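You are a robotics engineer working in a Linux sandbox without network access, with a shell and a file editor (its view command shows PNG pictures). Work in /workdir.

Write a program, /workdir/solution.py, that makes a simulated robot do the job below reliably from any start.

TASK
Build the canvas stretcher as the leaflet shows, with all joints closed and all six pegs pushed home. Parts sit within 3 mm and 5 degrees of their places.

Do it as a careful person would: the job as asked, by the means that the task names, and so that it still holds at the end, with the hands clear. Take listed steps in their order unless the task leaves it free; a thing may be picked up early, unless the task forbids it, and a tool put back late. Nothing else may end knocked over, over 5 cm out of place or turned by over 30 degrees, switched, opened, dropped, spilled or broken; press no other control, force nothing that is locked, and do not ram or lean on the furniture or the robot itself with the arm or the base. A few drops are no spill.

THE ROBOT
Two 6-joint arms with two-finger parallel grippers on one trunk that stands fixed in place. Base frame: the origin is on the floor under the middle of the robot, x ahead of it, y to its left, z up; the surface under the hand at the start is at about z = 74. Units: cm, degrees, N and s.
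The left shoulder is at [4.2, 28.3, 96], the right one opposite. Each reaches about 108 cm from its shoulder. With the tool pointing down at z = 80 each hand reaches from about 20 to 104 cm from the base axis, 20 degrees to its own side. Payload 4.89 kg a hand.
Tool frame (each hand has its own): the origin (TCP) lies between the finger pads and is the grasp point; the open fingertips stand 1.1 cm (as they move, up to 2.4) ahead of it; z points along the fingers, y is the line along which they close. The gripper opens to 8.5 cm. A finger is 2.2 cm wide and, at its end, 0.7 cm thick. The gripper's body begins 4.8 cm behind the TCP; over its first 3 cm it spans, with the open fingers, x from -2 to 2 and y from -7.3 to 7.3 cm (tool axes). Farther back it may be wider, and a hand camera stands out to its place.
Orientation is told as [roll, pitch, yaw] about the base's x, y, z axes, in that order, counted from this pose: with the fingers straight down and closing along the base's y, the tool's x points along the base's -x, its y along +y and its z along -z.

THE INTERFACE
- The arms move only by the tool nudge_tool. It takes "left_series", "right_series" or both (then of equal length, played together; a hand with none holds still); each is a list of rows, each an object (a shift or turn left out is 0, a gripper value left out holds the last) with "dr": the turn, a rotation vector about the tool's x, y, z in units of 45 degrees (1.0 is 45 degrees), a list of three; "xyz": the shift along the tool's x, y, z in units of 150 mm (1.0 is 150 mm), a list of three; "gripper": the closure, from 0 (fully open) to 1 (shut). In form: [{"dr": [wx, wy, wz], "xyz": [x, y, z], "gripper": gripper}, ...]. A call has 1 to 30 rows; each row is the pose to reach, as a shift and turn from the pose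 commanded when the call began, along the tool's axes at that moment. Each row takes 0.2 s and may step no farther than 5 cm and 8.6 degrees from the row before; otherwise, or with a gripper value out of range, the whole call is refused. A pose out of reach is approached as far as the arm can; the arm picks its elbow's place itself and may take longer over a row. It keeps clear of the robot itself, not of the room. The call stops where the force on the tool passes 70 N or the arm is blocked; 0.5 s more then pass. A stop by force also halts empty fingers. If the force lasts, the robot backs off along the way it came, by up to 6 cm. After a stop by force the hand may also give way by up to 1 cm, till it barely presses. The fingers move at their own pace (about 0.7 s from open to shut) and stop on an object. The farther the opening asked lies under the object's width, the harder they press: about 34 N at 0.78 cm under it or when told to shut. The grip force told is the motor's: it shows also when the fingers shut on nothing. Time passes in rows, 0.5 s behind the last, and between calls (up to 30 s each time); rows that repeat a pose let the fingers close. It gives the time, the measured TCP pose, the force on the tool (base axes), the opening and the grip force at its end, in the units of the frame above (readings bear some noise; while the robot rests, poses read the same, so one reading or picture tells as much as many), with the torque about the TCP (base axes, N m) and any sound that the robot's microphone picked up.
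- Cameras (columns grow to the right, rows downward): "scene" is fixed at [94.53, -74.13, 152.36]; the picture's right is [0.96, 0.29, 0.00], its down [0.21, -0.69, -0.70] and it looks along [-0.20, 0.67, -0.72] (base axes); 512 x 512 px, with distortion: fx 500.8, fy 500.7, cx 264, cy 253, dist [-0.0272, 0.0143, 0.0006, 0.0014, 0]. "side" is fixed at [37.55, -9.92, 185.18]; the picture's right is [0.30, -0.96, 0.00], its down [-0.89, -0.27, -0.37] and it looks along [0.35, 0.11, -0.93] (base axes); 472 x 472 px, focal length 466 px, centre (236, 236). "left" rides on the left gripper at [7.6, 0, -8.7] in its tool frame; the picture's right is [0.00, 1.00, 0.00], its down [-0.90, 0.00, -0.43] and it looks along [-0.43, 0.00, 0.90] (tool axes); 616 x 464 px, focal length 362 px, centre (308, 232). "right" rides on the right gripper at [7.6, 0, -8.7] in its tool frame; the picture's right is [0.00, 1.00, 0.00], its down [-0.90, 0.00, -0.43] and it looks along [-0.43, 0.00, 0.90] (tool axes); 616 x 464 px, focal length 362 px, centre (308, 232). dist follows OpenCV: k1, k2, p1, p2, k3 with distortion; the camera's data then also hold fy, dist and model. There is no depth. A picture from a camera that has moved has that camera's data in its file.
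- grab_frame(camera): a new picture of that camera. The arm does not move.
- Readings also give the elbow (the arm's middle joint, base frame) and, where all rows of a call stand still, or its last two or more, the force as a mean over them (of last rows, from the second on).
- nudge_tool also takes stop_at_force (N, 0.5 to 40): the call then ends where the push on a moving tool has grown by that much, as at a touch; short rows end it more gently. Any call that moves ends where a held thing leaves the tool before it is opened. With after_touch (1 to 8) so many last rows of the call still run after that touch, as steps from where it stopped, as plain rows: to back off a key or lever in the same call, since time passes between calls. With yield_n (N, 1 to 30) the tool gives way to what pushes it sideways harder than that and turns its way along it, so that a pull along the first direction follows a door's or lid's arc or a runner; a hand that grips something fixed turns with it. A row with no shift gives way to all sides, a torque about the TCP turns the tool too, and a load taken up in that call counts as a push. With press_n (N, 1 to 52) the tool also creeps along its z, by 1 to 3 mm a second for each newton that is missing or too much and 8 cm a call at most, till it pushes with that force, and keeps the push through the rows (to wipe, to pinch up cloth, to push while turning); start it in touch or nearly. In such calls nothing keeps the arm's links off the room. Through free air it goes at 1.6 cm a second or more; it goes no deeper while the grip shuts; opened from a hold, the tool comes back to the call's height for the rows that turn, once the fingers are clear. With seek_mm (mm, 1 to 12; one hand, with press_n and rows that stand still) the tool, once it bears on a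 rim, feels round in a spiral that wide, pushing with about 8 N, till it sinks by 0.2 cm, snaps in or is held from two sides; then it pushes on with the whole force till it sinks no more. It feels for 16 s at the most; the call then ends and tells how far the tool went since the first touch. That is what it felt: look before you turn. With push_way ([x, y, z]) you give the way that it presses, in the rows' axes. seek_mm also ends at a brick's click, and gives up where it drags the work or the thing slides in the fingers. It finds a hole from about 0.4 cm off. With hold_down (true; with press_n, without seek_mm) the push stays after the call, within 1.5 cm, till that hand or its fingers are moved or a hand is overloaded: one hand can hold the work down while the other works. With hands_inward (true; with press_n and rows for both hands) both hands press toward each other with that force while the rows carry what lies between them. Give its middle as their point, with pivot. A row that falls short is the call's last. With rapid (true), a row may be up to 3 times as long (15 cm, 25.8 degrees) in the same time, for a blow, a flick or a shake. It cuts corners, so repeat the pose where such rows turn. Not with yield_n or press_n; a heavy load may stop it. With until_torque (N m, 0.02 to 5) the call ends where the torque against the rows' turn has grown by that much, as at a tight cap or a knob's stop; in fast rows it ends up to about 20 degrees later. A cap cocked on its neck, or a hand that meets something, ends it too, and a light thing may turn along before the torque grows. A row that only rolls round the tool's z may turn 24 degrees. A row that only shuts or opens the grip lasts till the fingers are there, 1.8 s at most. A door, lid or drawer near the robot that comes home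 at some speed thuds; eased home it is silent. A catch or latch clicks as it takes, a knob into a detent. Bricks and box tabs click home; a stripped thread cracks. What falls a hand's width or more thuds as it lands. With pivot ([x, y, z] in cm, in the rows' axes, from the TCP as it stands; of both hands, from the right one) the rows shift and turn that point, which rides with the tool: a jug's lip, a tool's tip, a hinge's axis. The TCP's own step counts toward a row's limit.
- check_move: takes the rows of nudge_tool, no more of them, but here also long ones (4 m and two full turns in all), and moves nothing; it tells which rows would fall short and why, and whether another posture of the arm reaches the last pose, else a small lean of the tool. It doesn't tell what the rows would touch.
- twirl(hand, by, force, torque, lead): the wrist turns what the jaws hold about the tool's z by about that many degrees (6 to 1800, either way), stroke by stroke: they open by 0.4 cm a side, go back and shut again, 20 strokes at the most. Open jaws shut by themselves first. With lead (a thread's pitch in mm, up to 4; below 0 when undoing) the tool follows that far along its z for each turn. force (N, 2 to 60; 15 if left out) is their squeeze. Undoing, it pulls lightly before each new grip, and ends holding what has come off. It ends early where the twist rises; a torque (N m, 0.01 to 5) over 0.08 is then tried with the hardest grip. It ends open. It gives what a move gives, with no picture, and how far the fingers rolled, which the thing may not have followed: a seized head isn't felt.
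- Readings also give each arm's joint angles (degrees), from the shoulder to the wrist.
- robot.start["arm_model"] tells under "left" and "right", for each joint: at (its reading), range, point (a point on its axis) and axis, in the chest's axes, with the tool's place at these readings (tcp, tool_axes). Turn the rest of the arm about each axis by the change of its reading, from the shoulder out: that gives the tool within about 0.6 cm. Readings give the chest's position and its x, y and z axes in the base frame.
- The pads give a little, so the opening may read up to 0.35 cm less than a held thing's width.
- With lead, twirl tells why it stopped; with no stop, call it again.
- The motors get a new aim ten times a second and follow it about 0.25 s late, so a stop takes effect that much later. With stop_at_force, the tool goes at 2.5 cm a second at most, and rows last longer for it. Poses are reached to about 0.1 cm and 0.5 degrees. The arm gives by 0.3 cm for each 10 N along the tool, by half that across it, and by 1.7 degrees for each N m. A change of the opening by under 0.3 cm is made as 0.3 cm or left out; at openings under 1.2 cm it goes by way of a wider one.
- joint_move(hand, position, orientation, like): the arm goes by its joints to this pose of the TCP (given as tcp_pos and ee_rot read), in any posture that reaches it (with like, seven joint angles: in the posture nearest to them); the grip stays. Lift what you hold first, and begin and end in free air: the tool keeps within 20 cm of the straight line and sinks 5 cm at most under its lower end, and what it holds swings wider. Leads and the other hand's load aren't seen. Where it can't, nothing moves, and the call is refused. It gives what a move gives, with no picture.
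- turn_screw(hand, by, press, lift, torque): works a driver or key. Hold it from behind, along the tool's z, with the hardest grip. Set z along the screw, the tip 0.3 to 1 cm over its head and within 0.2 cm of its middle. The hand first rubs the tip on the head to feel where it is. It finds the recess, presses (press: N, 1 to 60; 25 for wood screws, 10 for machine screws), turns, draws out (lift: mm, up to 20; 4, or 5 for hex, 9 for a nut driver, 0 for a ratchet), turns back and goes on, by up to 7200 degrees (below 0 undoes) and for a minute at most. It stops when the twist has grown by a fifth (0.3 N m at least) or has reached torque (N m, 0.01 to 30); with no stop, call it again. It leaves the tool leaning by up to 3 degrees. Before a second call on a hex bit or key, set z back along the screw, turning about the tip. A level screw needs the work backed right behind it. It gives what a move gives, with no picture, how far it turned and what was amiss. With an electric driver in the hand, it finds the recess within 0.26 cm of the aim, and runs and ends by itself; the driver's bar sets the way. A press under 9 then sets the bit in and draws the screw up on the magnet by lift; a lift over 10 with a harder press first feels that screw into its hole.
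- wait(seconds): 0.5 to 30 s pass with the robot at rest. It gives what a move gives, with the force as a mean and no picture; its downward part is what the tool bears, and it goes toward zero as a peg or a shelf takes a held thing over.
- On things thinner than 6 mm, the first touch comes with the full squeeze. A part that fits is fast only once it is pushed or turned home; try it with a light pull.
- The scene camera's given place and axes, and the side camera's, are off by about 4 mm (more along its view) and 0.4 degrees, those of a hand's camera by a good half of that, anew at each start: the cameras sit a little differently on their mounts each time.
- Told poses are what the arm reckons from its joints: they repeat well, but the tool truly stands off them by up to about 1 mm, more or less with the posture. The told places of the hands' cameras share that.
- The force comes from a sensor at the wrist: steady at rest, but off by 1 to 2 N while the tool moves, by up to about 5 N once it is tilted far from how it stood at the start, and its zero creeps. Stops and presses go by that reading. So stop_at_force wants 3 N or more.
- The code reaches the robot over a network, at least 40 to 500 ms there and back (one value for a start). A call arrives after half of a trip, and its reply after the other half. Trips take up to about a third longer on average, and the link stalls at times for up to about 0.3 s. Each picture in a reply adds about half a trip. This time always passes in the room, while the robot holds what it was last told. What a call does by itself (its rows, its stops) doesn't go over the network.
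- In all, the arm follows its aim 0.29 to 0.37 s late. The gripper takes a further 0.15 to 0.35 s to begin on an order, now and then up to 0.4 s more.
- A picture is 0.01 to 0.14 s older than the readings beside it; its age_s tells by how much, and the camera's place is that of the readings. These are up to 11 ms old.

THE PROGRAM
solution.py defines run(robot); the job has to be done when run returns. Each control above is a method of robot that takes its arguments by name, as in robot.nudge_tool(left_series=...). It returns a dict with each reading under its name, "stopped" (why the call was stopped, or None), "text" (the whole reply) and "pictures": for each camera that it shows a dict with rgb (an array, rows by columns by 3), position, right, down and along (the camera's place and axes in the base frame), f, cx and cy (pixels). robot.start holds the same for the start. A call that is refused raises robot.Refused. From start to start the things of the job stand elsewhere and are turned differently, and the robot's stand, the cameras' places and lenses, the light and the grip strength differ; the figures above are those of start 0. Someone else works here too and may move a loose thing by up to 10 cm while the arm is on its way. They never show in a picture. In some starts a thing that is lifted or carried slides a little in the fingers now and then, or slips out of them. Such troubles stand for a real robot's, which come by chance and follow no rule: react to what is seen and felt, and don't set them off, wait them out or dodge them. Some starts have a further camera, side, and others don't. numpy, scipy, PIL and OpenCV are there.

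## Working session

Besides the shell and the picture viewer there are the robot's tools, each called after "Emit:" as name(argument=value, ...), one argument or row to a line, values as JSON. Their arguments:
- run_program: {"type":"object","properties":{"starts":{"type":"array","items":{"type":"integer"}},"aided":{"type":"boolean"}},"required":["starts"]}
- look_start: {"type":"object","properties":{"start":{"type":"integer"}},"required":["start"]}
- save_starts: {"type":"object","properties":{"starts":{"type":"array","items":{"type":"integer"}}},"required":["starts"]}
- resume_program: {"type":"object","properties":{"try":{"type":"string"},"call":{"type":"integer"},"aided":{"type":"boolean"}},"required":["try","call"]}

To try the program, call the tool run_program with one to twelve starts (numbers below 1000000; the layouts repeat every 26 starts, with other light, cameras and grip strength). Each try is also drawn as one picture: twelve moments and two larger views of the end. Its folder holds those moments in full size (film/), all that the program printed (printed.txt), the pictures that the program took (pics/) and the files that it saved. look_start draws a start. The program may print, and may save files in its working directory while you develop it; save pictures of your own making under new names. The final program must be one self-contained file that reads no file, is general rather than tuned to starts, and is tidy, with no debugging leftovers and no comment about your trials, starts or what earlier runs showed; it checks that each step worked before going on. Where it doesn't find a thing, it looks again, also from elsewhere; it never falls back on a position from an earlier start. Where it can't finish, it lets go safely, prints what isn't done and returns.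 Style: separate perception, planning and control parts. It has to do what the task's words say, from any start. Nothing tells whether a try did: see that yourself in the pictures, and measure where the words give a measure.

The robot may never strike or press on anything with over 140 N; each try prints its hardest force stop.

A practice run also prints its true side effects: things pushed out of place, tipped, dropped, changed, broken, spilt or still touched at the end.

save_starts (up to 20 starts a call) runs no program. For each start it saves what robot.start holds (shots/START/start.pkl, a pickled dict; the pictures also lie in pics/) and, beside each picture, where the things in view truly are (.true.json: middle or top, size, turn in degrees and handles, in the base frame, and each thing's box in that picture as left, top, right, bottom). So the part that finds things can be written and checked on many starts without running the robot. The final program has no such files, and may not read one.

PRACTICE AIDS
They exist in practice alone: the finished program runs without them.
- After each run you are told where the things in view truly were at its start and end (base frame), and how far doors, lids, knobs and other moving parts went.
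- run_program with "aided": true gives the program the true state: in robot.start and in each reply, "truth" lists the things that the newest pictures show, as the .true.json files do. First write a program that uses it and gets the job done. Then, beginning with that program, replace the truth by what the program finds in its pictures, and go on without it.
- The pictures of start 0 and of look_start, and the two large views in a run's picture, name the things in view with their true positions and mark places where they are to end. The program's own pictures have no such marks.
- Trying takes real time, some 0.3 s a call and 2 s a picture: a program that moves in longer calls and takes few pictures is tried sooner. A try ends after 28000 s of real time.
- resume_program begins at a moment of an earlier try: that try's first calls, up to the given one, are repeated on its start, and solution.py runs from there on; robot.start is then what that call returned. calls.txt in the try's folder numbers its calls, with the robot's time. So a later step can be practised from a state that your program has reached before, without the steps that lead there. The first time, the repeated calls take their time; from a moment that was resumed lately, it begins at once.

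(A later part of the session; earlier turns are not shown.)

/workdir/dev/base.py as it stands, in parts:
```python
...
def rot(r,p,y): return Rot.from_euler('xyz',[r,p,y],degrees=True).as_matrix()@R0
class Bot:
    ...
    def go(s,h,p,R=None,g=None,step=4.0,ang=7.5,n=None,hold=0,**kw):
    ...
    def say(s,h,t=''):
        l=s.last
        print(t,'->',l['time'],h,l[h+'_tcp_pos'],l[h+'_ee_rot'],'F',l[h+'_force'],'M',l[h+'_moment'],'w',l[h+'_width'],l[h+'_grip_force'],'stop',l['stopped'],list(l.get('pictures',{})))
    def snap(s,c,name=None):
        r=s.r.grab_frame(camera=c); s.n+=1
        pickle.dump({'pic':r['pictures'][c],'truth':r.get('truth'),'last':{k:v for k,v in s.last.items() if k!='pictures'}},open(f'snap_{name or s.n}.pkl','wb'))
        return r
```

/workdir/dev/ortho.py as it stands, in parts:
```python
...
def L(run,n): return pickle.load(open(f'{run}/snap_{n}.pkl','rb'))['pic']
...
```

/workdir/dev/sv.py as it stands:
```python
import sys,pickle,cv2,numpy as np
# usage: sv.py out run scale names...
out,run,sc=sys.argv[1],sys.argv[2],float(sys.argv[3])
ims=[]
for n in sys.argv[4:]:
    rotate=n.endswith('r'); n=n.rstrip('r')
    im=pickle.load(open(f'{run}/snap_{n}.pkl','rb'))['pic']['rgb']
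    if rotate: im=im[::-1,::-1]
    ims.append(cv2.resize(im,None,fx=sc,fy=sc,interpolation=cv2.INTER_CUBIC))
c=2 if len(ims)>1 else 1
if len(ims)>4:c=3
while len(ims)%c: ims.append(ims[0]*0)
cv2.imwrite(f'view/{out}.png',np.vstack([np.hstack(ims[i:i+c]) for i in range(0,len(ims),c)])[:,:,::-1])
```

View /workdir/view/a.png

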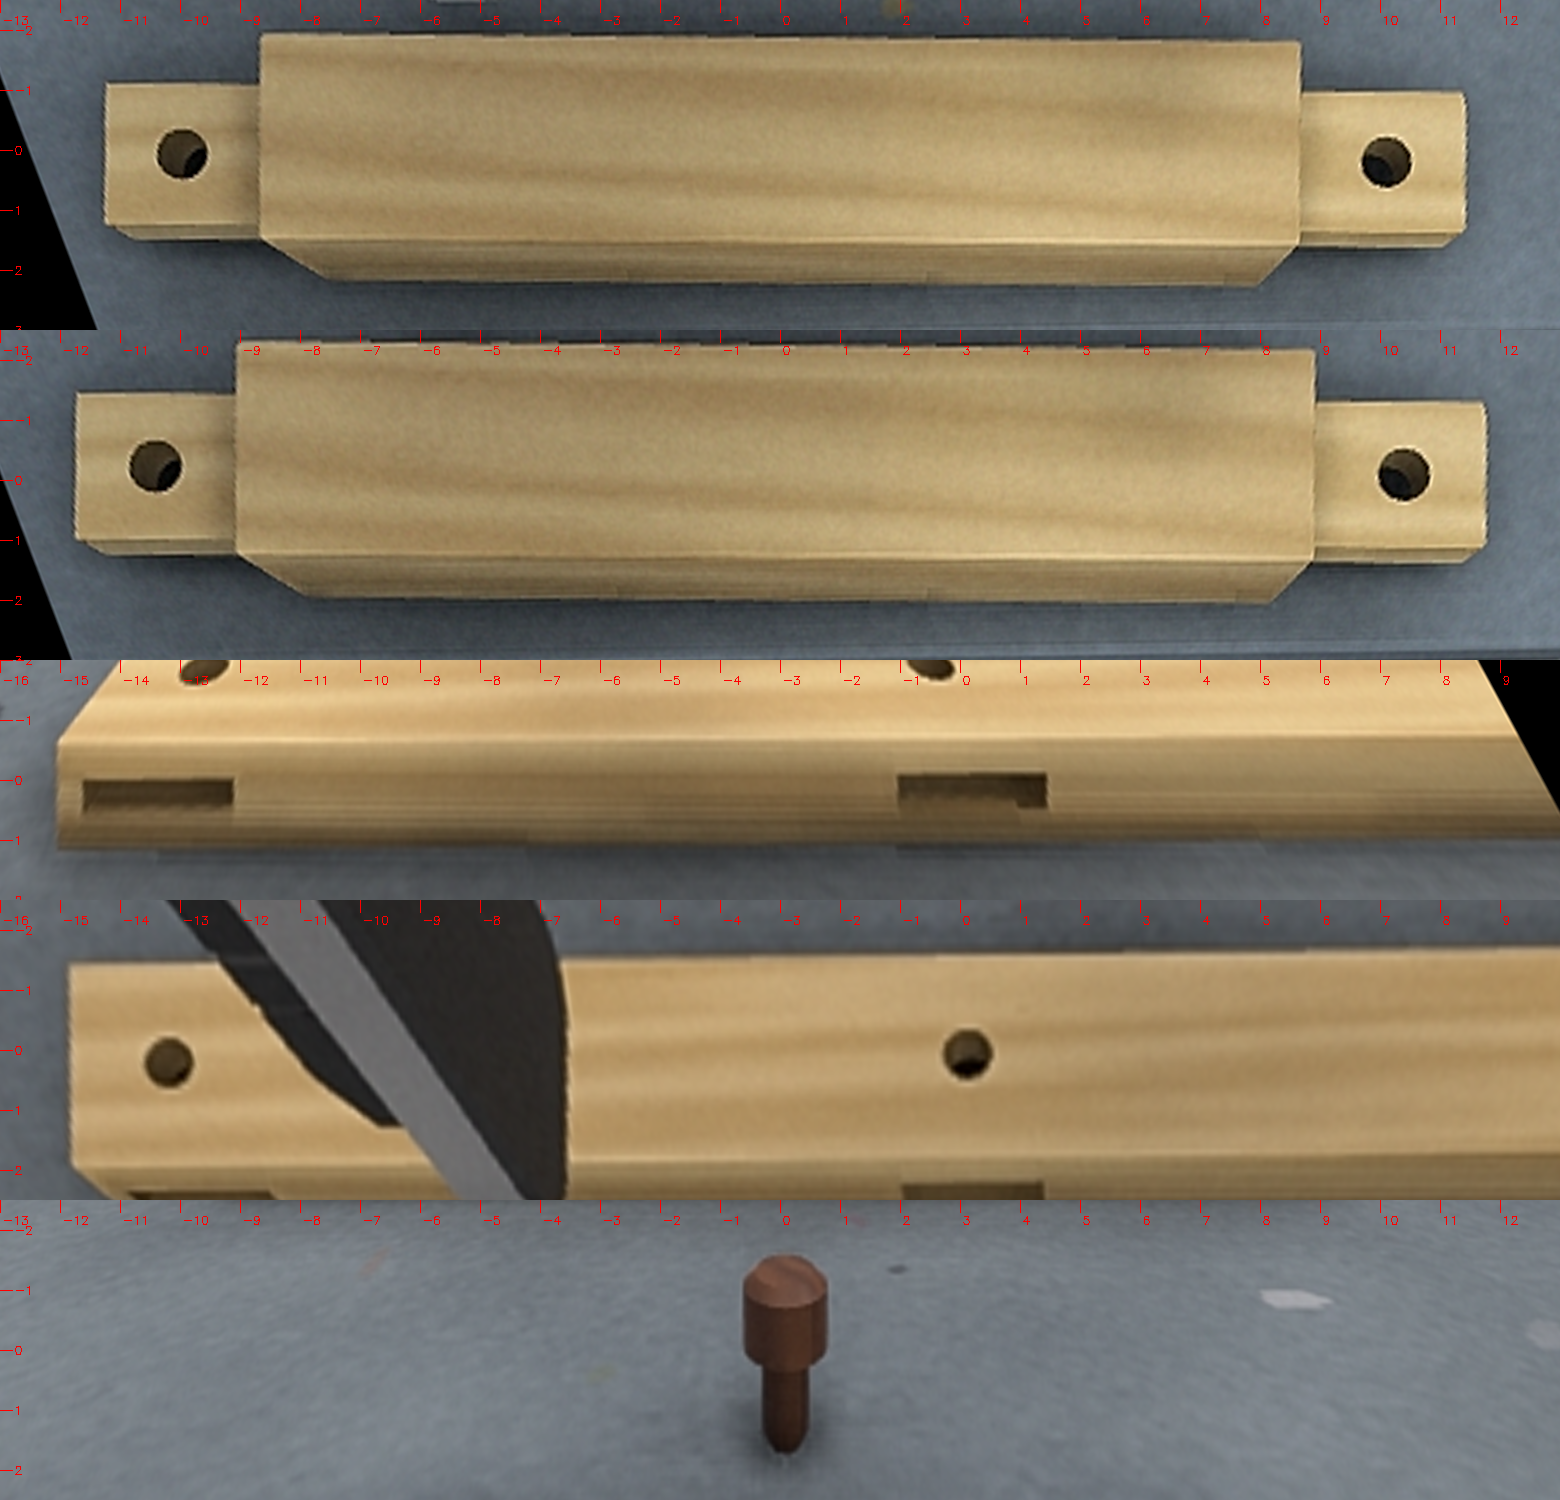

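```bash
cd /workdir; cat > dev/e2.py <<'E'
def tr(r,names=('bar',)):
    for t in r.get('truth') or []:
        if any(n in t['name'] for n in names): print('   T',t['name'][:5],t['centre'],t['yaw'],t['tilt'],t['foot_top_z'])
def run(robot):
    b=Bot(robot)
    b.go('left',[75,12,82],rot(0,0,0))
    for g in (0,0.3,0.45,0.6,0.72,0.84,1.0):
        b.go('left',[75,12,78.3],g=g,hold=3)
        b.go('left',[75,12,75.3],step=0.15,stop_at_force=4)
        b.last=robot.wait(seconds=0.5); b.say('left','wait')
        b.go('left',[75,12,80])
        b.snap('left','g%d'%(g*100))
    b.go('left',[65.7,26.9,84],rot(0,0,-91),g=0.4)
    b.go('left',[65.7,26.9,77.5])
    b.go('left',[65.7,26.9,77.5],g=0.72,hold=4)
    b.go('left',[65.7,26.9,82])
    b.snap('left','held')
    b.go('left',[65,3.2,82],rot(0,0,1))
    b.go('right',[80.5,-18,84],rot(0,0,91),g=0.4)
    b.go('right',[80.5,-18,77.5])
    b.go('right',[80.5,-18,77.5],g=0.72,hold=4)
    b.go('left',[66,3.0,78],rot(0,0,1))
    b.go('left',[66,3.0,77.5],rot(0,0,1))
    tr(b.snap('left','pre'));tr(b.snap('right','preR'))
    for i in range(22):
        b.go('left',[66.4+0.2*i,3.0+0.0175*0.2*i,77.5],hold=2); print('     R',b.last['right_force'],b.last['right_moment'])
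        if abs(b.last['left_force'][0])>30: break
    tr(b.snap('left','post'));tr(b.snap('scene','posts'))
E
cat dev/base.py dev/e2.py > solution.py
```

```text
(no output)
```

Emit:
run_program(
  starts=[0],
  aided=true,
)

```text
start 0: the program ran to its end; ended at 99 s after 73 calls; force stops 0; side effects: stretcher side is still touched; stretcher cross is still touched; picture: runs/005_start0/film.png
truly, at the start (base frame, cm): long stretcher bar middle [91.5, -13.0, 75.8], turned -177.0 degrees; short stretcher bar middle [65.7, 26.9, 75.8], turned -91.0 degrees; short stretcher bar middle [75.7, 31.1, 75.8], turned 100.0 degrees; short stretcher bar middle [87.4, 37.8, 75.8], turned 65.0 degrees; stretcher peg middle [69.7, -9.9, 76.3], turned -97.0 degrees; stretcher peg middle [86.6, -28.0, 76.3], turned 125.0 degrees; stretcher peg middle [81.7, -31.9, 76.3], turned -161.0 degrees; stretcher peg middle [92.7, -39.4, 76.3], turned -17.0 degrees; stretcher peg middle [64.1, -18.9, 76.3], turned -145.0 degrees; stretcher peg middle [86.9, -43.7, 76.3], turned 158.0 degrees; long stretcher bar middle [80.4, -10.1, 75.8], turned -179.0 degrees; stretcher work board middle [79.0, -1.0, 75.3], turned -90.0 degrees
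truly, at the end (base frame, cm): long stretcher bar middle [91.5, -13.0, 75.8], turned -177.0 degrees; short stretcher bar middle [70.4, 3.1, 75.8], turned 1.0 degrees; short stretcher bar middle [75.7, 31.1, 75.8], turned 100.0 degrees; short stretcher bar middle [87.4, 37.8, 75.8], turned 65.0 degrees; stretcher peg middle [69.7, -9.9, 76.3], turned -97.0 degrees; stretcher peg middle [86.6, -28.0, 76.3], turned 125.0 degrees; stretcher peg middle [81.7, -31.9, 76.3], turned -161.0 degrees; stretcher peg middle [92.7, -39.4, 76.3], turned -17.0 degrees; stretcher peg middle [64.1, -18.9, 76.3], turned -145.0 degrees; stretcher peg middle [86.9, -43.7, 76.3], turned 158.0 degrees; long stretcher bar middle [81.9, -9.8, 75.8], turned 171.0 degrees; stretcher work board middle [79.0, -1.0, 75.3], turned -90.0 degrees; stretcher leaflet middle [109.8, 10.4, 87.3], turned -92.0 degrees
-0.2, 0.1, 1.1] F [-5.9, 0.9, 0.2] M [-0.08, 0.01, 0.02] w 3.4 30.3 stop None []
     R [5.8, -0.3, 0.1] [0.03, -0.08, -1.03]
go [68.8   3.04 77.5 ] {} -> 86.5 left [68.6, 3.09, 77.45] [-0.2, 0.1, 1.2] F [-5.9, 0.9, 0.3] M [-0.09, -0.03, 0.01] w 3.4 31.0 stop None []
     R [5.6, -0.6, 0.1] [0.08, -0.14, -1.03]
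go [69.    3.05 77.5 ] {} -> 87.9 left [68.83, 3.05, 77.43] [-0.1, 0.1, 1.2] F [-5.3, 0.5, -0.1] M [-0.05, -0.08, -0.03] w 3.4 30.6 stop None []
     R [5.8, -0.6, 0.4] [0.01, -0.1, -1.02]
go [69.2   3.05 77.5 ] {} -> 89.2 left [68.97, 3.06, 77.46] [-0.1, 0.1, 1.2] F [-6.5, 0.6, 4.2] M [0.02, 0.26, -0.04] w 3.4 30.1 stop None []
     R [5.8, -0.3, 0.2] [0.01, 0.0, -0.97]
go [69.4   3.05 77.5 ] {} -> 90.6 left [69.21, 3.1, 77.47] [-0.2, 0.2, 1.2] F [-5.9, 0.4, -0.7] M [-0.05, 0.08, 0.0] w 3.4 30.9 stop None []
     R [6.2, -0.3, 0.5] [0.02, -0.06, -1.08]
go [69.6   3.06 77.5 ] {} -> 91.9 left [69.41, 3.12, 77.46] [-0.2, 0.2, 1.2] F [-5.2, 0.5, -0.9] M [-0.07, 0.16, 0.0] w 3.4 30.8 stop None []
     R [5.7, -0.2, 0.6] [0.01, -0.09, -1.07]
go [69.8   3.06 77.5 ] {} -> 93.3 left [69.64, 3.09, 77.44] [-0.2, 0.3, 1.2] F [-5.8, 0.2, -1.6] M [0.02, 0.16, 0.0] w 3.4 30.7 stop None []
     R [6.0, -0.7, 0.4] [0.05, -0.08, -1.12]
go [70.    3.06 77.5 ] {} -> 94.6 left [69.8, 3.11, 77.46] [-0.2, 0.2, 1.2] F [-6.2, 0.7, 1.3] M [-0.02, 0.23, -0.03] w 3.4 31.2 stop None []
     R [5.7, -0.3, 0.7] [0.05, -0.1, -1.05]
go [70.2   3.07 77.5 ] {} -> 96.0 left [69.98, 3.12, 77.47] [-0.2, 0.3, 1.2] F [-5.5, 0.2, -1.0] M [-0.03, 0.14, -0.02] w 3.4 30.9 stop None []
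     R [5.8, -0.5, 0.2] [0.01, -0.09, -1.12]
go [70.4   3.07 77.5 ] {} -> 97.3 left [70.14, 3.12, 77.46] [-0.2, 0.3, 1.2] F [-5.9, 0.2, -1.1] M [-0.02, 0.16, 0.0] w 3.4 30.7 stop None []
     R [6.1, -0.3, 0.4] [0.01, -0.1, -1.15]
go [70.6   3.07 77.5 ] {} -> 98.7 left [70.38, 3.13, 77.46] [-0.1, 0.3, 1.2] F [-6.2, 0.7, -0.6] M [-0.06, 0.11, 0.0] w 3.4 30.8 stop None []
     R [6.6, -0.3, 0.0] [0.02, -0.05, -1.18]
   T long  [91.5, -13.0, 75.8] -177.0 0 [74.9, 76.7]
   T short [70.4, 3.1, 75.8] 1.0 0 [74.9, 76.7]
   T short [75.7, 31.1, 75.8] 100.0 0 [74.9, 76.7]
   T short [87.4, 37.8, 75.8] 65.0 0 [74.9, 76.7]
   T long  [81.9, -9.8, 75.8] 171.0 0 [74.9, 76.7]
   T long  [91.5, -13.0, 75.8] -177.0 0 [74.9, 76.7]
   T short [70.4, 3.1, 75.8] 1.0 0 [74.9, 76.7]
   T short [75.7, 31.1, 75.8] 100.0 0 [74.9, 76.7]
   T short [87.4, 37.8, 75.8] 65.0 0 [74.9, 76.7]
   T long  [81.9, -9.8, 75.8] 171.0 0 [74.9, 76.7]
```

```bash
cd /workdir; grep -v "^   T" runs/005_start0/printed.txt | cut -c1-170 | grep -E "wait|stop_at|^go \[6[5-8]|^go \[80|R " | head -60;  python3 dev/sv.py a runs/005_start0 1 g0r g60r g84r heldr prer postr
```

```text
go [75.  12.  75.3] {'stop_at_force': 4} -> 8.2 left [75.03, 11.98, 76.0] [0.0, 0.0, 0.0] F [-0.1, 0.5, 1.1] M [-0.09, 0.01, 0.0] w 8.51 0.5 stop stopped in row 19 (left 
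wait -> 9.3 left [75.03, 11.98, 76.0] [0.0, 0.0, 0.0] F [-0.1, 0.1, 0.0] M [-0.02, -0.01, 0.01] w 8.51 0.1 stop None []
go [75.  12.  75.3] {'stop_at_force': 4} -> 15.3 left [75.02, 12.02, 76.82] [0.0, 0.0, 0.0] F [0.1, -0.1, 0.6] M [0.01, 0.02, 0.01] w 5.92 0.6 stop stopped in row 13 (lef
wait -> 16.3 left [75.02, 12.02, 76.82] [0.0, 0.0, 0.0] F [-0.1, 0.1, 0.0] M [-0.03, -0.01, 0.01] w 5.92 0.0 stop None []
go [75.  12.  75.3] {'stop_at_force': 4} -> 21.8 left [74.99, 12.02, 77.05] [0.0, 0.0, 0.0] F [0.1, 0.1, 0.9] M [-0.02, 0.02, 0.01] w 4.74 0.2 stop stopped in row 12 (lef
wait -> 22.8 left [74.99, 12.02, 77.06] [0.0, 0.0, 0.0] F [-0.1, 0.0, 0.4] M [-0.02, -0.01, 0.01] w 4.74 0.1 stop None []
go [75.  12.  75.3] {'stop_at_force': 4} -> 28.1 left [74.97, 11.99, 77.25] [0.0, 0.0, 0.0] F [0.1, -0.2, 0.5] M [0.01, -0.03, 0.03] w 3.44 0.1 stop stopped in row 11 (le
wait -> 29.1 left [74.96, 11.99, 77.25] [0.0, 0.0, 0.0] F [0.1, 0.0, 0.1] M [-0.02, 0.01, 0.03] w 3.44 0.2 stop None []
go [75.  12.  75.3] {'stop_at_force': 4} -> 34.2 left [74.99, 11.95, 77.31] [0.0, 0.0, 0.0] F [0.0, 0.4, 0.5] M [-0.06, -0.01, 0.01] w 2.33 0.0 stop stopped in row 10 (le
wait -> 35.2 left [74.98, 11.95, 77.31] [0.0, 0.0, 0.0] F [-0.3, -0.2, -0.1] M [0.01, -0.04, 0.01] w 2.33 0.1 stop None []
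go [75.  12.  75.3] {'stop_at_force': 4} -> 40.3 left [75.03, 12.03, 77.35] [0.0, 0.0, 0.0] F [-0.2, -0.3, 0.4] M [0.03, -0.05, 0.03] w 1.33 0.2 stop stopped in row 10 (l
wait -> 41.3 left [75.03, 12.02, 77.36] [0.0, 0.0, 0.0] F [-0.2, -0.1, 0.0] M [0.03, -0.02, 0.02] w 1.33 0.0 stop None []
go [75.  12.  75.3] {'stop_at_force': 4} -> 46.4 left [75.02, 12.01, 77.31] [0.0, 0.0, 0.0] F [0.5, 0.1, 0.5] M [0.0, 0.05, 0.02] w 0.0 24.6 stop stopped in row 10 (left 
wait -> 47.5 left [75.02, 12.0, 77.31] [0.0, 0.0, 0.0] F [-0.3, -0.2, 0.4] M [0.02, -0.03, 0.02] w 0.0 24.3 stop None []
go [65.7 26.9 84. ] {} -> 51.9 left [65.68, 26.94, 83.97] [0.3, -0.2, -90.8] F [-0.2, -0.2, -0.5] M [0.03, -0.01, 0.0] w 5.07 0.1 stop None []
go [65.7 26.9 77.5] {} -> 53.0 left [65.64, 26.91, 77.47] [0.2, -0.2, -90.7] F [0.0, -0.1, 0.1] M [0.0, 0.0, 0.04] w 5.07 0.0 stop None []
go [65.7 26.9 77.5] {} -> 55.1 left [65.64, 26.93, 77.45] [0.2, -0.2, -91.2] F [-0.2, -0.1, 0.0] M [0.05, -0.02, 0.04] w 3.4 30.6 stop None []
go [65.7 26.9 82. ] {} -> 56.3 left [65.61, 26.92, 82.04] [0.2, -0.2, -91.2] F [-0.1, -0.1, -0.9] M [0.0, 0.01, -0.01] w 3.4 30.5 stop None []
go [65.   3.2 82. ] {} -> 59.7 left [65.0, 3.22, 81.95] [-0.3, -0.2, 0.8] F [0.0, 0.7, -0.4] M [-0.13, 0.01, 0.02] w 3.4 31.3 stop None []
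go [66.  3. 78.] {} -> 67.5 left [65.95, 2.99, 78.01] [-0.3, -0.2, 0.8] F [0.2, 0.1, -0.6] M [-0.02, 0.02, 0.03] w 3.4 30.7 stop None []
go [66.   3.  77.5] {} -> 68.5 left [65.93, 3.02, 77.48] [-0.3, -0.2, 0.8] F [0.0, -0.1, -0.3] M [0.02, 0.0, 0.03] w 3.4 30.6 stop None []
go [66.4  3.  77.5] {} -> 70.0 left [66.35, 3.03, 77.49] [-0.3, -0.1, 0.8] F [-0.6, 0.5, 0.2] M [-0.06, 0.01, 0.02] w 3.4 29.9 stop None []
     R [-0.1, 0.4, 2.2] [0.01, 0.03, 0.07]
go [66.6  3.  77.5] {} -> 71.3 left [66.55, 2.98, 77.49] [-0.3, -0.2, 0.8] F [0.1, 0.3, -0.3] M [-0.05, 0.01, 0.0] w 3.4 31.0 stop None []
     R [0.1, 0.6, 2.1] [-0.03, 0.07, 0.07]
go [66.8   3.01 77.5 ] {} -> 72.7 left [66.76, 3.06, 77.49] [-0.2, -0.1, 0.7] F [-1.3, 0.2, 0.1] M [-0.02, -0.03, 0.02] w 3.4 31.1 stop None []
     R [1.6, -0.1, 2.1] [-0.04, 0.07, -0.11]
go [67.    3.01 77.5 ] {} -> 74.0 left [66.92, 3.0, 77.48] [-0.3, -0.2, 0.8] F [-1.3, -0.1, -0.7] M [0.0, 0.03, -0.01] w 3.4 30.8 stop None []
     R [2.7, -0.2, 2.3] [0.0, 0.04, -0.34]
go [67.2   3.01 77.5 ] {} -> 75.4 left [67.07, 3.0, 77.47] [-0.2, -0.1, 0.8] F [-3.5, 0.6, 0.1] M [0.02, -0.03, 0.05] w 3.4 30.8 stop None []
     R [3.9, 0.1, 1.8] [-0.08, 0.04, -0.51]
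go [67.4   3.02 77.5 ] {} -> 77.0 left [67.23, 3.0, 77.48] [-0.2, -0.1, 0.8] F [-3.5, -0.8, -0.1] M [-0.08, -0.07, -0.15] w 3.4 31.5 stop None []
     R [4.5, 0.1, 1.4] [-0.03, 0.04, -0.68]
go [67.6   3.02 77.5 ] {} -> 78.4 left [67.44, 2.97, 77.48] [-0.2, 0.0, 1.0] F [-5.0, 0.3, -0.3] M [-0.08, -0.01, -0.05] w 3.4 30.4 stop None []
     R [5.5, 0.3, 1.4] [-0.11, 0.02, -0.84]
go [67.8   3.02 77.5 ] {} -> 79.8 left [67.59, 3.04, 77.48] [-0.2, 0.1, 0.9] F [-5.7, -1.0, -0.3] M [0.02, 0.02, -0.12] w 3.4 30.4 stop None []
     R [5.9, 0.3, 1.2] [-0.04, -0.01, -0.95]
go [68.    3.03 77.5 ] {} -> 81.1 left [67.85, 2.97, 77.46] [-0.2, 0.1, 1.1] F [-6.0, 0.7, -0.5] M [-0.08, -0.05, -0.01] w 3.4 30.8 stop None []
     R [5.8, -0.5, 1.0] [-0.01, -0.03, -0.94]
go [68.2   3.03 77.5 ] {} -> 82.5 left [67.99, 3.07, 77.47] [-0.2, 0.1, 1.0] F [-4.7, -0.5, -0.3] M [-0.06, 0.05, -0.12] w 3.4 30.3 stop None []
     R [4.9, 0.3, 0.9] [-0.02, -0.08, -0.9]
go [68.4   3.04 77.5 ] {} -> 83.8 left [68.2, 3.06, 77.46] [-0.2, 0.1, 1.1] F [-6.5, 0.7, 1.2] M [-0.03, -0.08, 0.01] w 3.4 30.8 stop None []
     R [5.8, -0.3, 0.1] [0.02, -0.04, -1.02]
go [68.6   3.04 77.5 ] {} -> 85.2 left [68.42, 3.06, 77.47] [-0.2, 0.1, 1.1] F [-5.9, 0.9, 0.2] M [-0.08, 0.01, 0.02] w 3.4 30.3 stop None []
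     R [5.8, -0.3, 0.1] [0.03, -0.08, -1.03]
go [68.8   3.04 77.5 ] {} -> 86.5 left [68.6, 3.09, 77.45] [-0.2, 0.1, 1.2] F [-5.9, 0.9, 0.3] M [-0.09, -0.03, 0.01] w 3.4 31.0 stop None []
     R [5.6, -0.6, 0.1] [0.08, -0.14, -1.03]
     R [5.8, -0.6, 0.4] [0.01, -0.1, -1.02]
     R [5.8, -0.3, 0.2] [0.01, 0.0, -0.97]
     R [6.2, -0.3, 0.5] [0.02, -0.06, -1.08]
     R [5.7, -0.2, 0.6] [0.01, -0.09, -1.07]
     R [6.0, -0.7, 0.4] [0.05, -0.08, -1.12]
     R [5.7, -0.3, 0.7] [0.05, -0.1, -1.05]
     R [5.8, -0.5, 0.2] [0.01, -0.09, -1.12]
     R [6.1, -0.3, 0.4] [0.01, -0.1, -1.15]
     R [6.6, -0.3, 0.0] [0.02, -0.05, -1.18]
```

View /workdir/view/a.png

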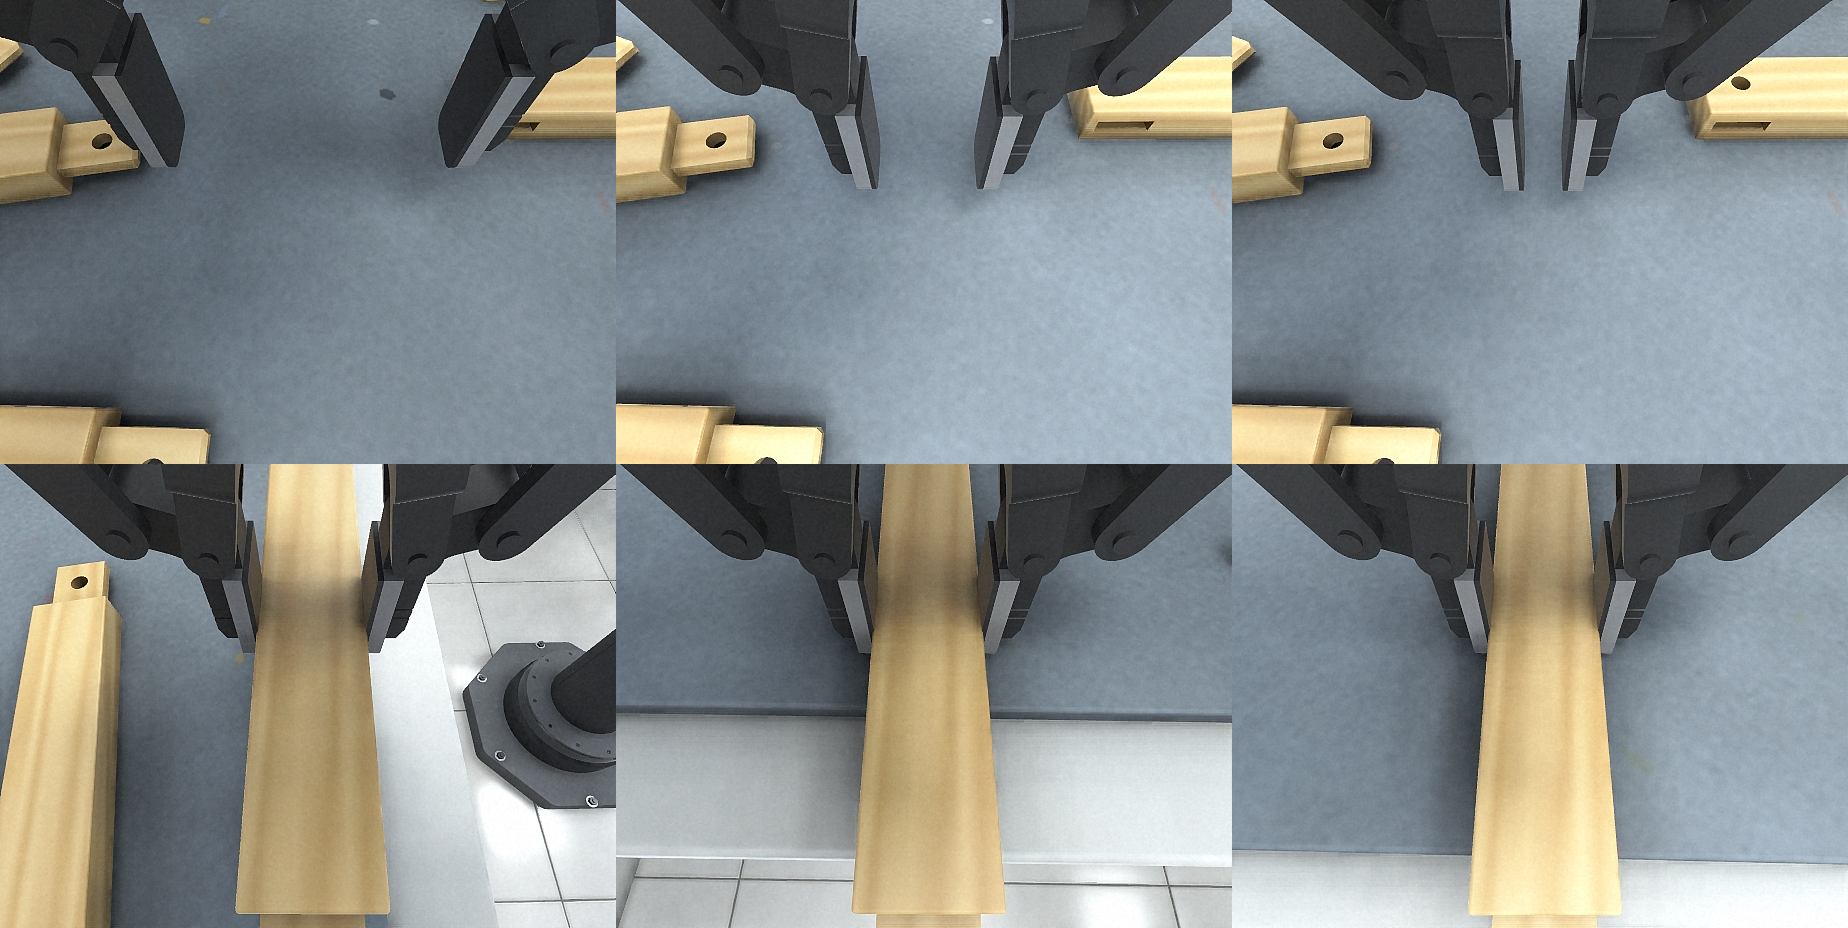

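```bash
cd /workdir; python3 - <<'E'
import sys; sys.path.insert(0,'dev')
from ortho import *
R='runs/005_start0'
a=L(R,'preR')['rgb'][::-1,::-1]; s=L(R,'posts')['rgb']
g=L(R,'g60')['rgb'][::-1,::-1]; g2=L(R,'g84')['rgb'][::-1,::-1]
c=lambda im,x,y,w,h:cv2.resize(im[y:y+h,x:x+w],(600,450),interpolation=cv2.INTER_CUBIC)
cv2.imwrite('view/a.png',np.vstack([np.hstack([c(a,0,0,616,464),c(s,160,170,200,150)]),np.hstack([c(g,30,95,140,105),c(g,440,60,140,105)])])[:,:,::-1])
E
```

```text
(no output)
```

View /workdir/view/a.png

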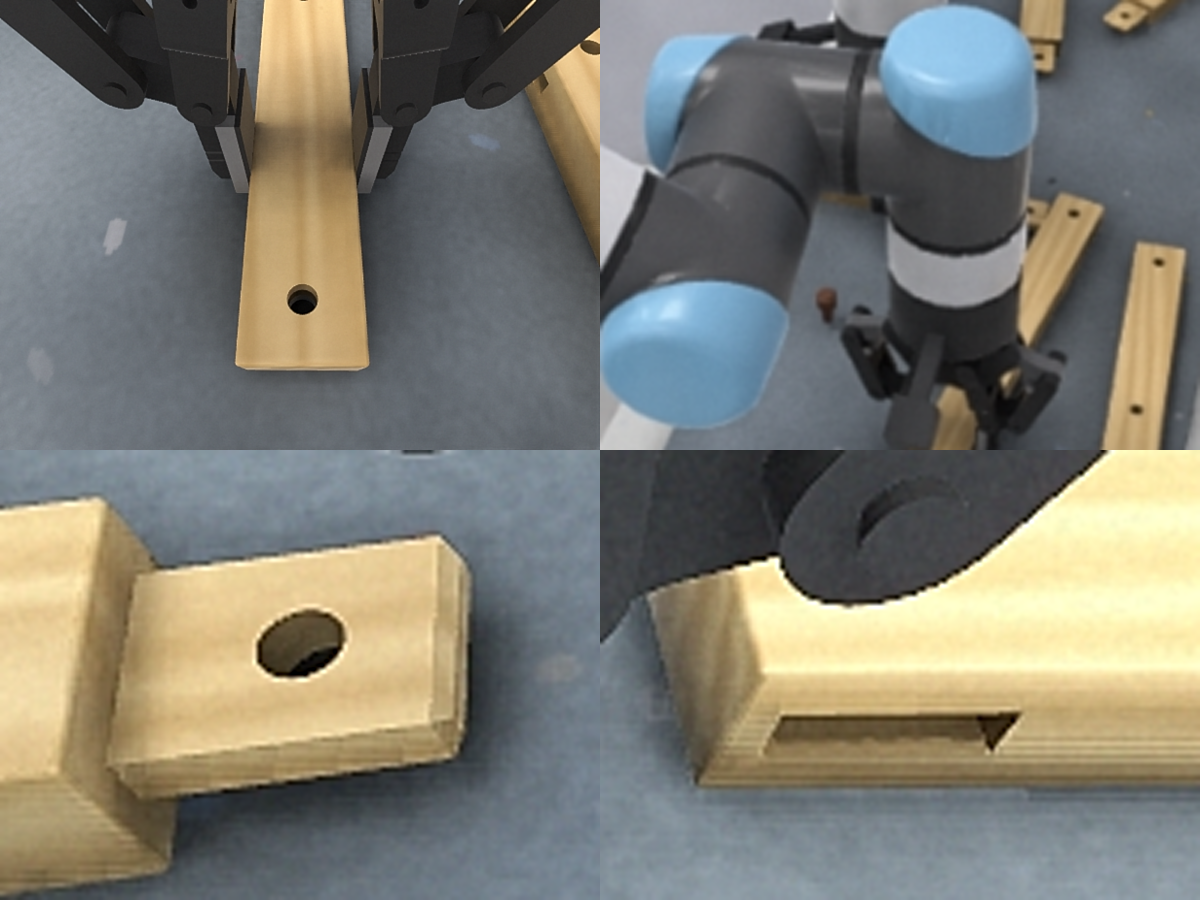

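```bash
cd /workdir; cat >> dev/base.py <<'E'
    def pick(s,h,p,yaw,w=3.4):
        s.go(h,[p[0],p[1],84],rot(0,0,yaw),g=0.4)
        s.go(h,[p[0],p[1],77.5]); s.go(h,[p[0],p[1],77.5],g=0.8,hold=4); s.go(h,[p[0],p[1],81])
def tr(r,names=('bar',)):
    for t in r.get('truth') or []:
        if any(n in t['name'] for n in names): print('   T',t['name'][:5],t['centre'],t['yaw'],t['tilt'],t['foot_top_z'])
E
cat > dev/e3.py <<'E'
def run(robot):
    b=Bot(robot)
    b.pick('right',[74.3,2.7],-12)
    b.go('right',[79,-3,81],rot(0,0,0)); b.go('right',[79,-3,77.5]); b.go('right',[79,-3,77.5],g=0.4,hold=3); b.go('right',[79,-3,84])
    b.go('right',[79,-5.9,82],rot(0,0,90),g=0); b.go('right',[79,-5.9,76.3])
    b.pick('left',[79.9,27.7+3],-90)
    b.go('left',[79,14.2,81]); b.go('left',[79,14.2,77.5])
    tr(b.snap('right','a')); b.snap('left','al')
    for i in range(24):
        b.go('left',[79,13.6-0.2*i,77.5],hold=2); print('     R',b.last['right_force'],b.last['right_moment'],b.last['right_tcp_pos'])
        if i in (5,10,15): b.snap('right','i%d'%i)
        if abs(b.last['left_force'][1])>40: break
    tr(b.snap('right','b'))
    b.go('left',b.cmd['left'][0]+[0,1,0]);tr(b.snap('right','c'))
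E
cat dev/base.py dev/e3.py > solution.py
```

```text
(no output)
```

Emit:
run_program(
  starts=[7],
  aided=true,
)

```text
start 7: the program ran to its end; ended at 59 s after 48 calls; force stops 0; side effects: stretcher side is still touched; stretcher cross is still touched; picture: runs/006_start7/film.png
truly, at the start (base frame, cm): long stretcher bar middle [79.0, -30.0, 75.8], turned -90.0 degrees; short stretcher bar middle [64.4, 20.8, 75.8], turned -102.0 degrees; short stretcher bar middle [79.9, 27.7, 75.8], turned -90.0 degrees; short stretcher bar middle [90.1, 31.4, 75.8], turned 65.0 degrees; stretcher peg middle [90.9, -33.7, 76.3], turned 79.0 degrees; stretcher peg middle [77.6, -13.4, 76.3], turned -71.0 degrees; stretcher peg middle [81.1, -15.8, 76.3], turned -150.0 degrees; stretcher peg middle [93.2, -49.3, 76.3], turned -121.0 degrees; stretcher peg middle [64.0, -24.6, 76.3], turned -60.0 degrees; stretcher peg middle [73.1, -19.5, 76.3], turned -129.0 degrees; long stretcher bar middle [74.3, 2.7, 75.8], turned 78.0 degrees
truly, at the end (base frame, cm): long stretcher bar middle [79.0, -30.0, 75.8], turned -90.0 degrees; short stretcher bar middle [64.4, 20.8, 75.8], turned -103.0 degrees; short stretcher bar middle [79.0, 7.1, 75.8], turned -90.0 degrees; short stretcher bar middle [90.1, 31.4, 75.8], turned 65.0 degrees; stretcher peg middle [90.9, -33.7, 76.3], turned 79.0 degrees; stretcher peg middle [77.6, -13.4, 76.3], turned -71.0 degrees; stretcher peg middle [81.1, -15.8, 76.3], turned -150.0 degrees; stretcher peg middle [93.2, -49.3, 76.3], turned -121.0 degrees; stretcher peg middle [64.0, -24.6, 76.3], turned -60.0 degrees; stretcher peg middle [73.1, -19.5, 76.3], turned -129.0 degrees; long stretcher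 bar middle [79.0, -3.2, 75.8], turned 90.0 degrees; stretcher work board middle [79.0, -6.0, 75.3], turned -90.0 degrees; stretcher leaflet middle [108.6, -11.4, 87.3], turned -85.0 degrees
.7 left [78.92, 10.61, 77.5] [0.0, -0.1, -89.8] F [0.6, 0.4, -0.5] M [0.0, 0.07, 0.04] w 3.39 38.9 stop None []
     R [0.3, 0.0, 0.2] [0.0, 0.04, 0.02] [78.97, -5.88, 76.26]
go [79.  10.4 77.5] {} -> 49.0 left [78.96, 10.38, 77.51] [0.0, -0.1, -89.8] F [0.3, 0.3, -0.2] M [0.01, 0.04, 0.02] w 3.39 38.7 stop None []
     R [0.2, 0.3, 0.1] [-0.05, 0.02, 0.02] [78.97, -5.88, 76.26]
go [79.  10.2 77.5] {} -> 50.3 left [78.94, 10.2, 77.49] [0.0, -0.1, -89.8] F [0.1, 1.4, 0.0] M [0.01, -0.03, 0.02] w 3.39 38.5 stop None []
     R [0.0, -1.1, 0.4] [0.02, -0.01, 0.01] [78.97, -5.9, 76.26]
go [79.  10.  77.5] {} -> 51.6 left [78.99, 10.1, 77.52] [-0.1, -0.1, -90.0] F [0.5, 4.4, -0.2] M [-0.05, 0.06, -0.04] w 3.39 38.4 stop None []
     R [-0.3, -3.5, 0.4] [0.0, -0.07, 0.08] [79.0, -5.96, 76.26]
go [79.   9.8 77.5] {} -> 52.8 left [79.0, 10.0, 77.52] [-0.1, 0.0, -90.0] F [0.0, 6.2, 0.1] M [0.02, -0.05, -0.05] w 3.39 38.8 stop None []
     R [0.2, -5.8, 0.0] [-0.05, -0.01, 0.11] [78.99, -6.07, 76.28]
go [79.   9.6 77.5] {} -> 54.1 left [79.05, 9.9, 77.49] [-0.1, 0.0, -90.1] F [-0.6, 9.4, 0.6] M [-0.05, -0.04, -0.16] w 3.39 39.5 stop None []
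     R [-0.2, -8.1, 0.4] [-0.09, -0.02, 0.15] [79.03, -6.16, 76.25]
go [79.   9.4 77.5] {} -> 55.4 left [79.06, 9.81, 77.52] [-0.1, 0.1, -90.0] F [0.4, 11.9, 0.4] M [-0.03, 0.07, -0.16] w 3.39 39.3 stop None []
     R [0.0, -10.8, 0.3] [-0.04, -0.01, 0.16] [79.04, -6.25, 76.26]
go [79.   9.2 77.5] {} -> 56.7 left [79.05, 9.75, 77.53] [-0.1, 0.1, -90.0] F [0.3, 14.5, 0.6] M [-0.04, 0.04, -0.15] w 3.39 38.4 stop None []
     R [-0.3, -12.9, 0.9] [-0.07, -0.03, 0.21] [79.03, -6.34, 76.27]
go [79.   9.  77.5] {} -> 57.9 left [79.03, 9.64, 77.54] [-0.1, 0.2, -89.9] F [0.7, 16.9, 0.8] M [-0.01, 0.07, -0.16] w 3.39 38.5 stop None []
     R [-0.4, -15.4, 0.6] [-0.07, 0.01, 0.23] [79.04, -6.41, 76.28]
   T long  [79.0, -30.0, 75.8] -90.0 0 [74.9, 76.7]
   T short [64.4, 20.8, 75.8] -103.0 0 [74.9, 76.7]
   T short [79.0, 6.6, 75.8] -90.0 0 [74.9, 76.8]
   T short [90.1, 31.4, 75.8] 65.0 0 [74.9, 76.7]
   T long  [79.1, -3.6, 75.8] 90.0 0 [74.9, 76.7]
go [79.  10.  77.5] {} -> 58.9 left [78.98, 10.09, 77.51] [0.0, 0.1, -89.9] F [0.1, 3.4, -0.3] M [0.07, 0.03, -0.06] w 3.39 39.0 stop None []
   T long  [79.0, -30.0, 75.8] -90.0 0 [74.9, 76.7]
   T short [64.4, 20.8, 75.8] -103.0 0 [74.9, 76.7]
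   T short [79.0, 7.1, 75.8] -90.0 0 [74.9, 76.7]
   T short [90.1, 31.4, 75.8] 65.0 0 [74.9, 76.7]
   T long  [79.0, -3.2, 75.8] 90.0 0 [74.9, 76.7]
```

```bash
cd /workdir; grep -v "^   T" runs/006_start7/printed.txt | grep -E "^go \[79.  1[0-4]" | cut -c1-130;  python3 dev/sv.py a runs/006_start7 0.8 ar alr i5r br
```

```text
go [79.  14.2 81. ] {} -> 26.1 left [78.93, 14.14, 81.03] [0.0, -0.1, -89.9] F [0.3, 0.8, -0.7] M [-0.11, 0.05, 0.02] w 3.39 39.2 
go [79.  14.2 77.5] {} -> 27.0 left [78.96, 14.19, 77.52] [0.0, -0.1, -89.8] F [-0.3, -0.5, -0.4] M [0.07, -0.03, 0.03] w 3.39 38.
go [79.  13.6 77.5] {} -> 28.4 left [79.0, 13.61, 77.49] [0.0, -0.1, -89.9] F [0.0, 0.1, 0.2] M [0.0, -0.03, 0.0] w 3.39 38.6 stop
go [79.  13.4 77.5] {} -> 29.7 left [78.95, 13.41, 77.51] [0.0, -0.1, -89.8] F [0.5, 0.2, 0.3] M [0.01, 0.09, 0.02] w 3.39 39.1 st
go [79.  13.2 77.5] {} -> 30.9 left [78.98, 13.19, 77.53] [0.0, -0.1, -89.8] F [0.3, 0.3, -0.1] M [0.02, 0.06, 0.02] w 3.39 38.8 s
go [79.  13.  77.5] {} -> 32.2 left [78.93, 13.01, 77.5] [0.0, -0.1, -89.8] F [0.0, 0.6, 0.0] M [-0.03, 0.01, 0.01] w 3.39 38.8 st
go [79.  12.8 77.5] {} -> 33.5 left [78.97, 12.78, 77.51] [0.0, -0.1, -89.8] F [0.5, 0.4, 0.1] M [-0.01, 0.11, 0.02] w 3.39 38.4 s
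go [79.  12.6 77.5] {} -> 34.8 left [78.92, 12.58, 77.51] [0.0, -0.1, -89.8] F [0.4, 0.4, -0.1] M [0.01, 0.02, 0.03] w 3.39 38.3 s
go [79.  12.4 77.5] {} -> 36.1 left [78.95, 12.39, 77.54] [0.0, -0.1, -89.8] F [-0.4, 0.0, 0.6] M [0.05, -0.05, 0.0] w 3.39 38.6 s
go [79.  12.2 77.5] {} -> 37.4 left [79.0, 12.17, 77.51] [0.0, -0.1, -89.9] F [0.2, -0.2, -0.3] M [0.04, 0.04, -0.01] w 3.39 38.7 
go [79.  12.  77.5] {} -> 38.7 left [78.96, 11.98, 77.5] [0.0, -0.1, -89.8] F [0.1, 0.2, -0.3] M [-0.01, 0.01, 0.02] w 3.39 38.4 s
go [79.  11.8 77.5] {} -> 39.9 left [79.0, 11.79, 77.51] [0.0, -0.1, -89.8] F [0.1, 0.2, -0.3] M [-0.03, -0.01, 0.02] w 3.39 39.3 
go [79.  11.6 77.5] {} -> 41.2 left [78.94, 11.59, 77.52] [0.0, -0.1, -89.8] F [-0.2, 0.3, -0.6] M [-0.02, -0.05, 0.02] w 3.39 38.
go [79.  11.4 77.5] {} -> 42.6 left [78.98, 11.38, 77.52] [0.0, -0.1, -89.9] F [0.2, 0.4, 0.0] M [-0.05, 0.01, 0.0] w 3.39 38.7 st
go [79.  11.2 77.5] {} -> 43.8 left [79.01, 11.18, 77.5] [0.0, -0.1, -89.8] F [0.2, 0.3, 0.2] M [-0.01, 0.08, 0.01] w 3.39 39.3 st
go [79.  11.  77.5] {} -> 45.1 left [78.95, 10.97, 77.51] [0.0, -0.1, -89.8] F [0.2, 0.2, -0.4] M [0.01, 0.01, 0.01] w 3.39 38.7 s
go [79.  10.8 77.5] {} -> 46.4 left [78.99, 10.79, 77.52] [0.0, -0.1, -89.9] F [-0.4, 0.1, -0.3] M [-0.03, -0.06, 0.02] w 3.39 38.
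go [79.  10.6 77.5] {} -> 47.7 left [78.92, 10.61, 77.5] [0.0, -0.1, -89.8] F [0.6, 0.4, -0.5] M [0.0, 0.07, 0.04] w 3.39 38.9 sto
go [79.  10.4 77.5] {} -> 49.0 left [78.96, 10.38, 77.51] [0.0, -0.1, -89.8] F [0.3, 0.3, -0.2] M [0.01, 0.04, 0.02] w 3.39 38.7 s
go [79.  10.2 77.5] {} -> 50.3 left [78.94, 10.2, 77.49] [0.0, -0.1, -89.8] F [0.1, 1.4, 0.0] M [0.01, -0.03, 0.02] w 3.39 38.5 st
go [79.  10.  77.5] {} -> 51.6 left [78.99, 10.1, 77.52] [-0.1, -0.1, -90.0] F [0.5, 4.4, -0.2] M [-0.05, 0.06, -0.04] w 3.39 38.4
go [79.  10.  77.5] {} -> 58.9 left [78.98, 10.09, 77.51] [0.0, 0.1, -89.9] F [0.1, 3.4, -0.3] M [0.07, 0.03, -0.06] w 3.39 39.0 s
```

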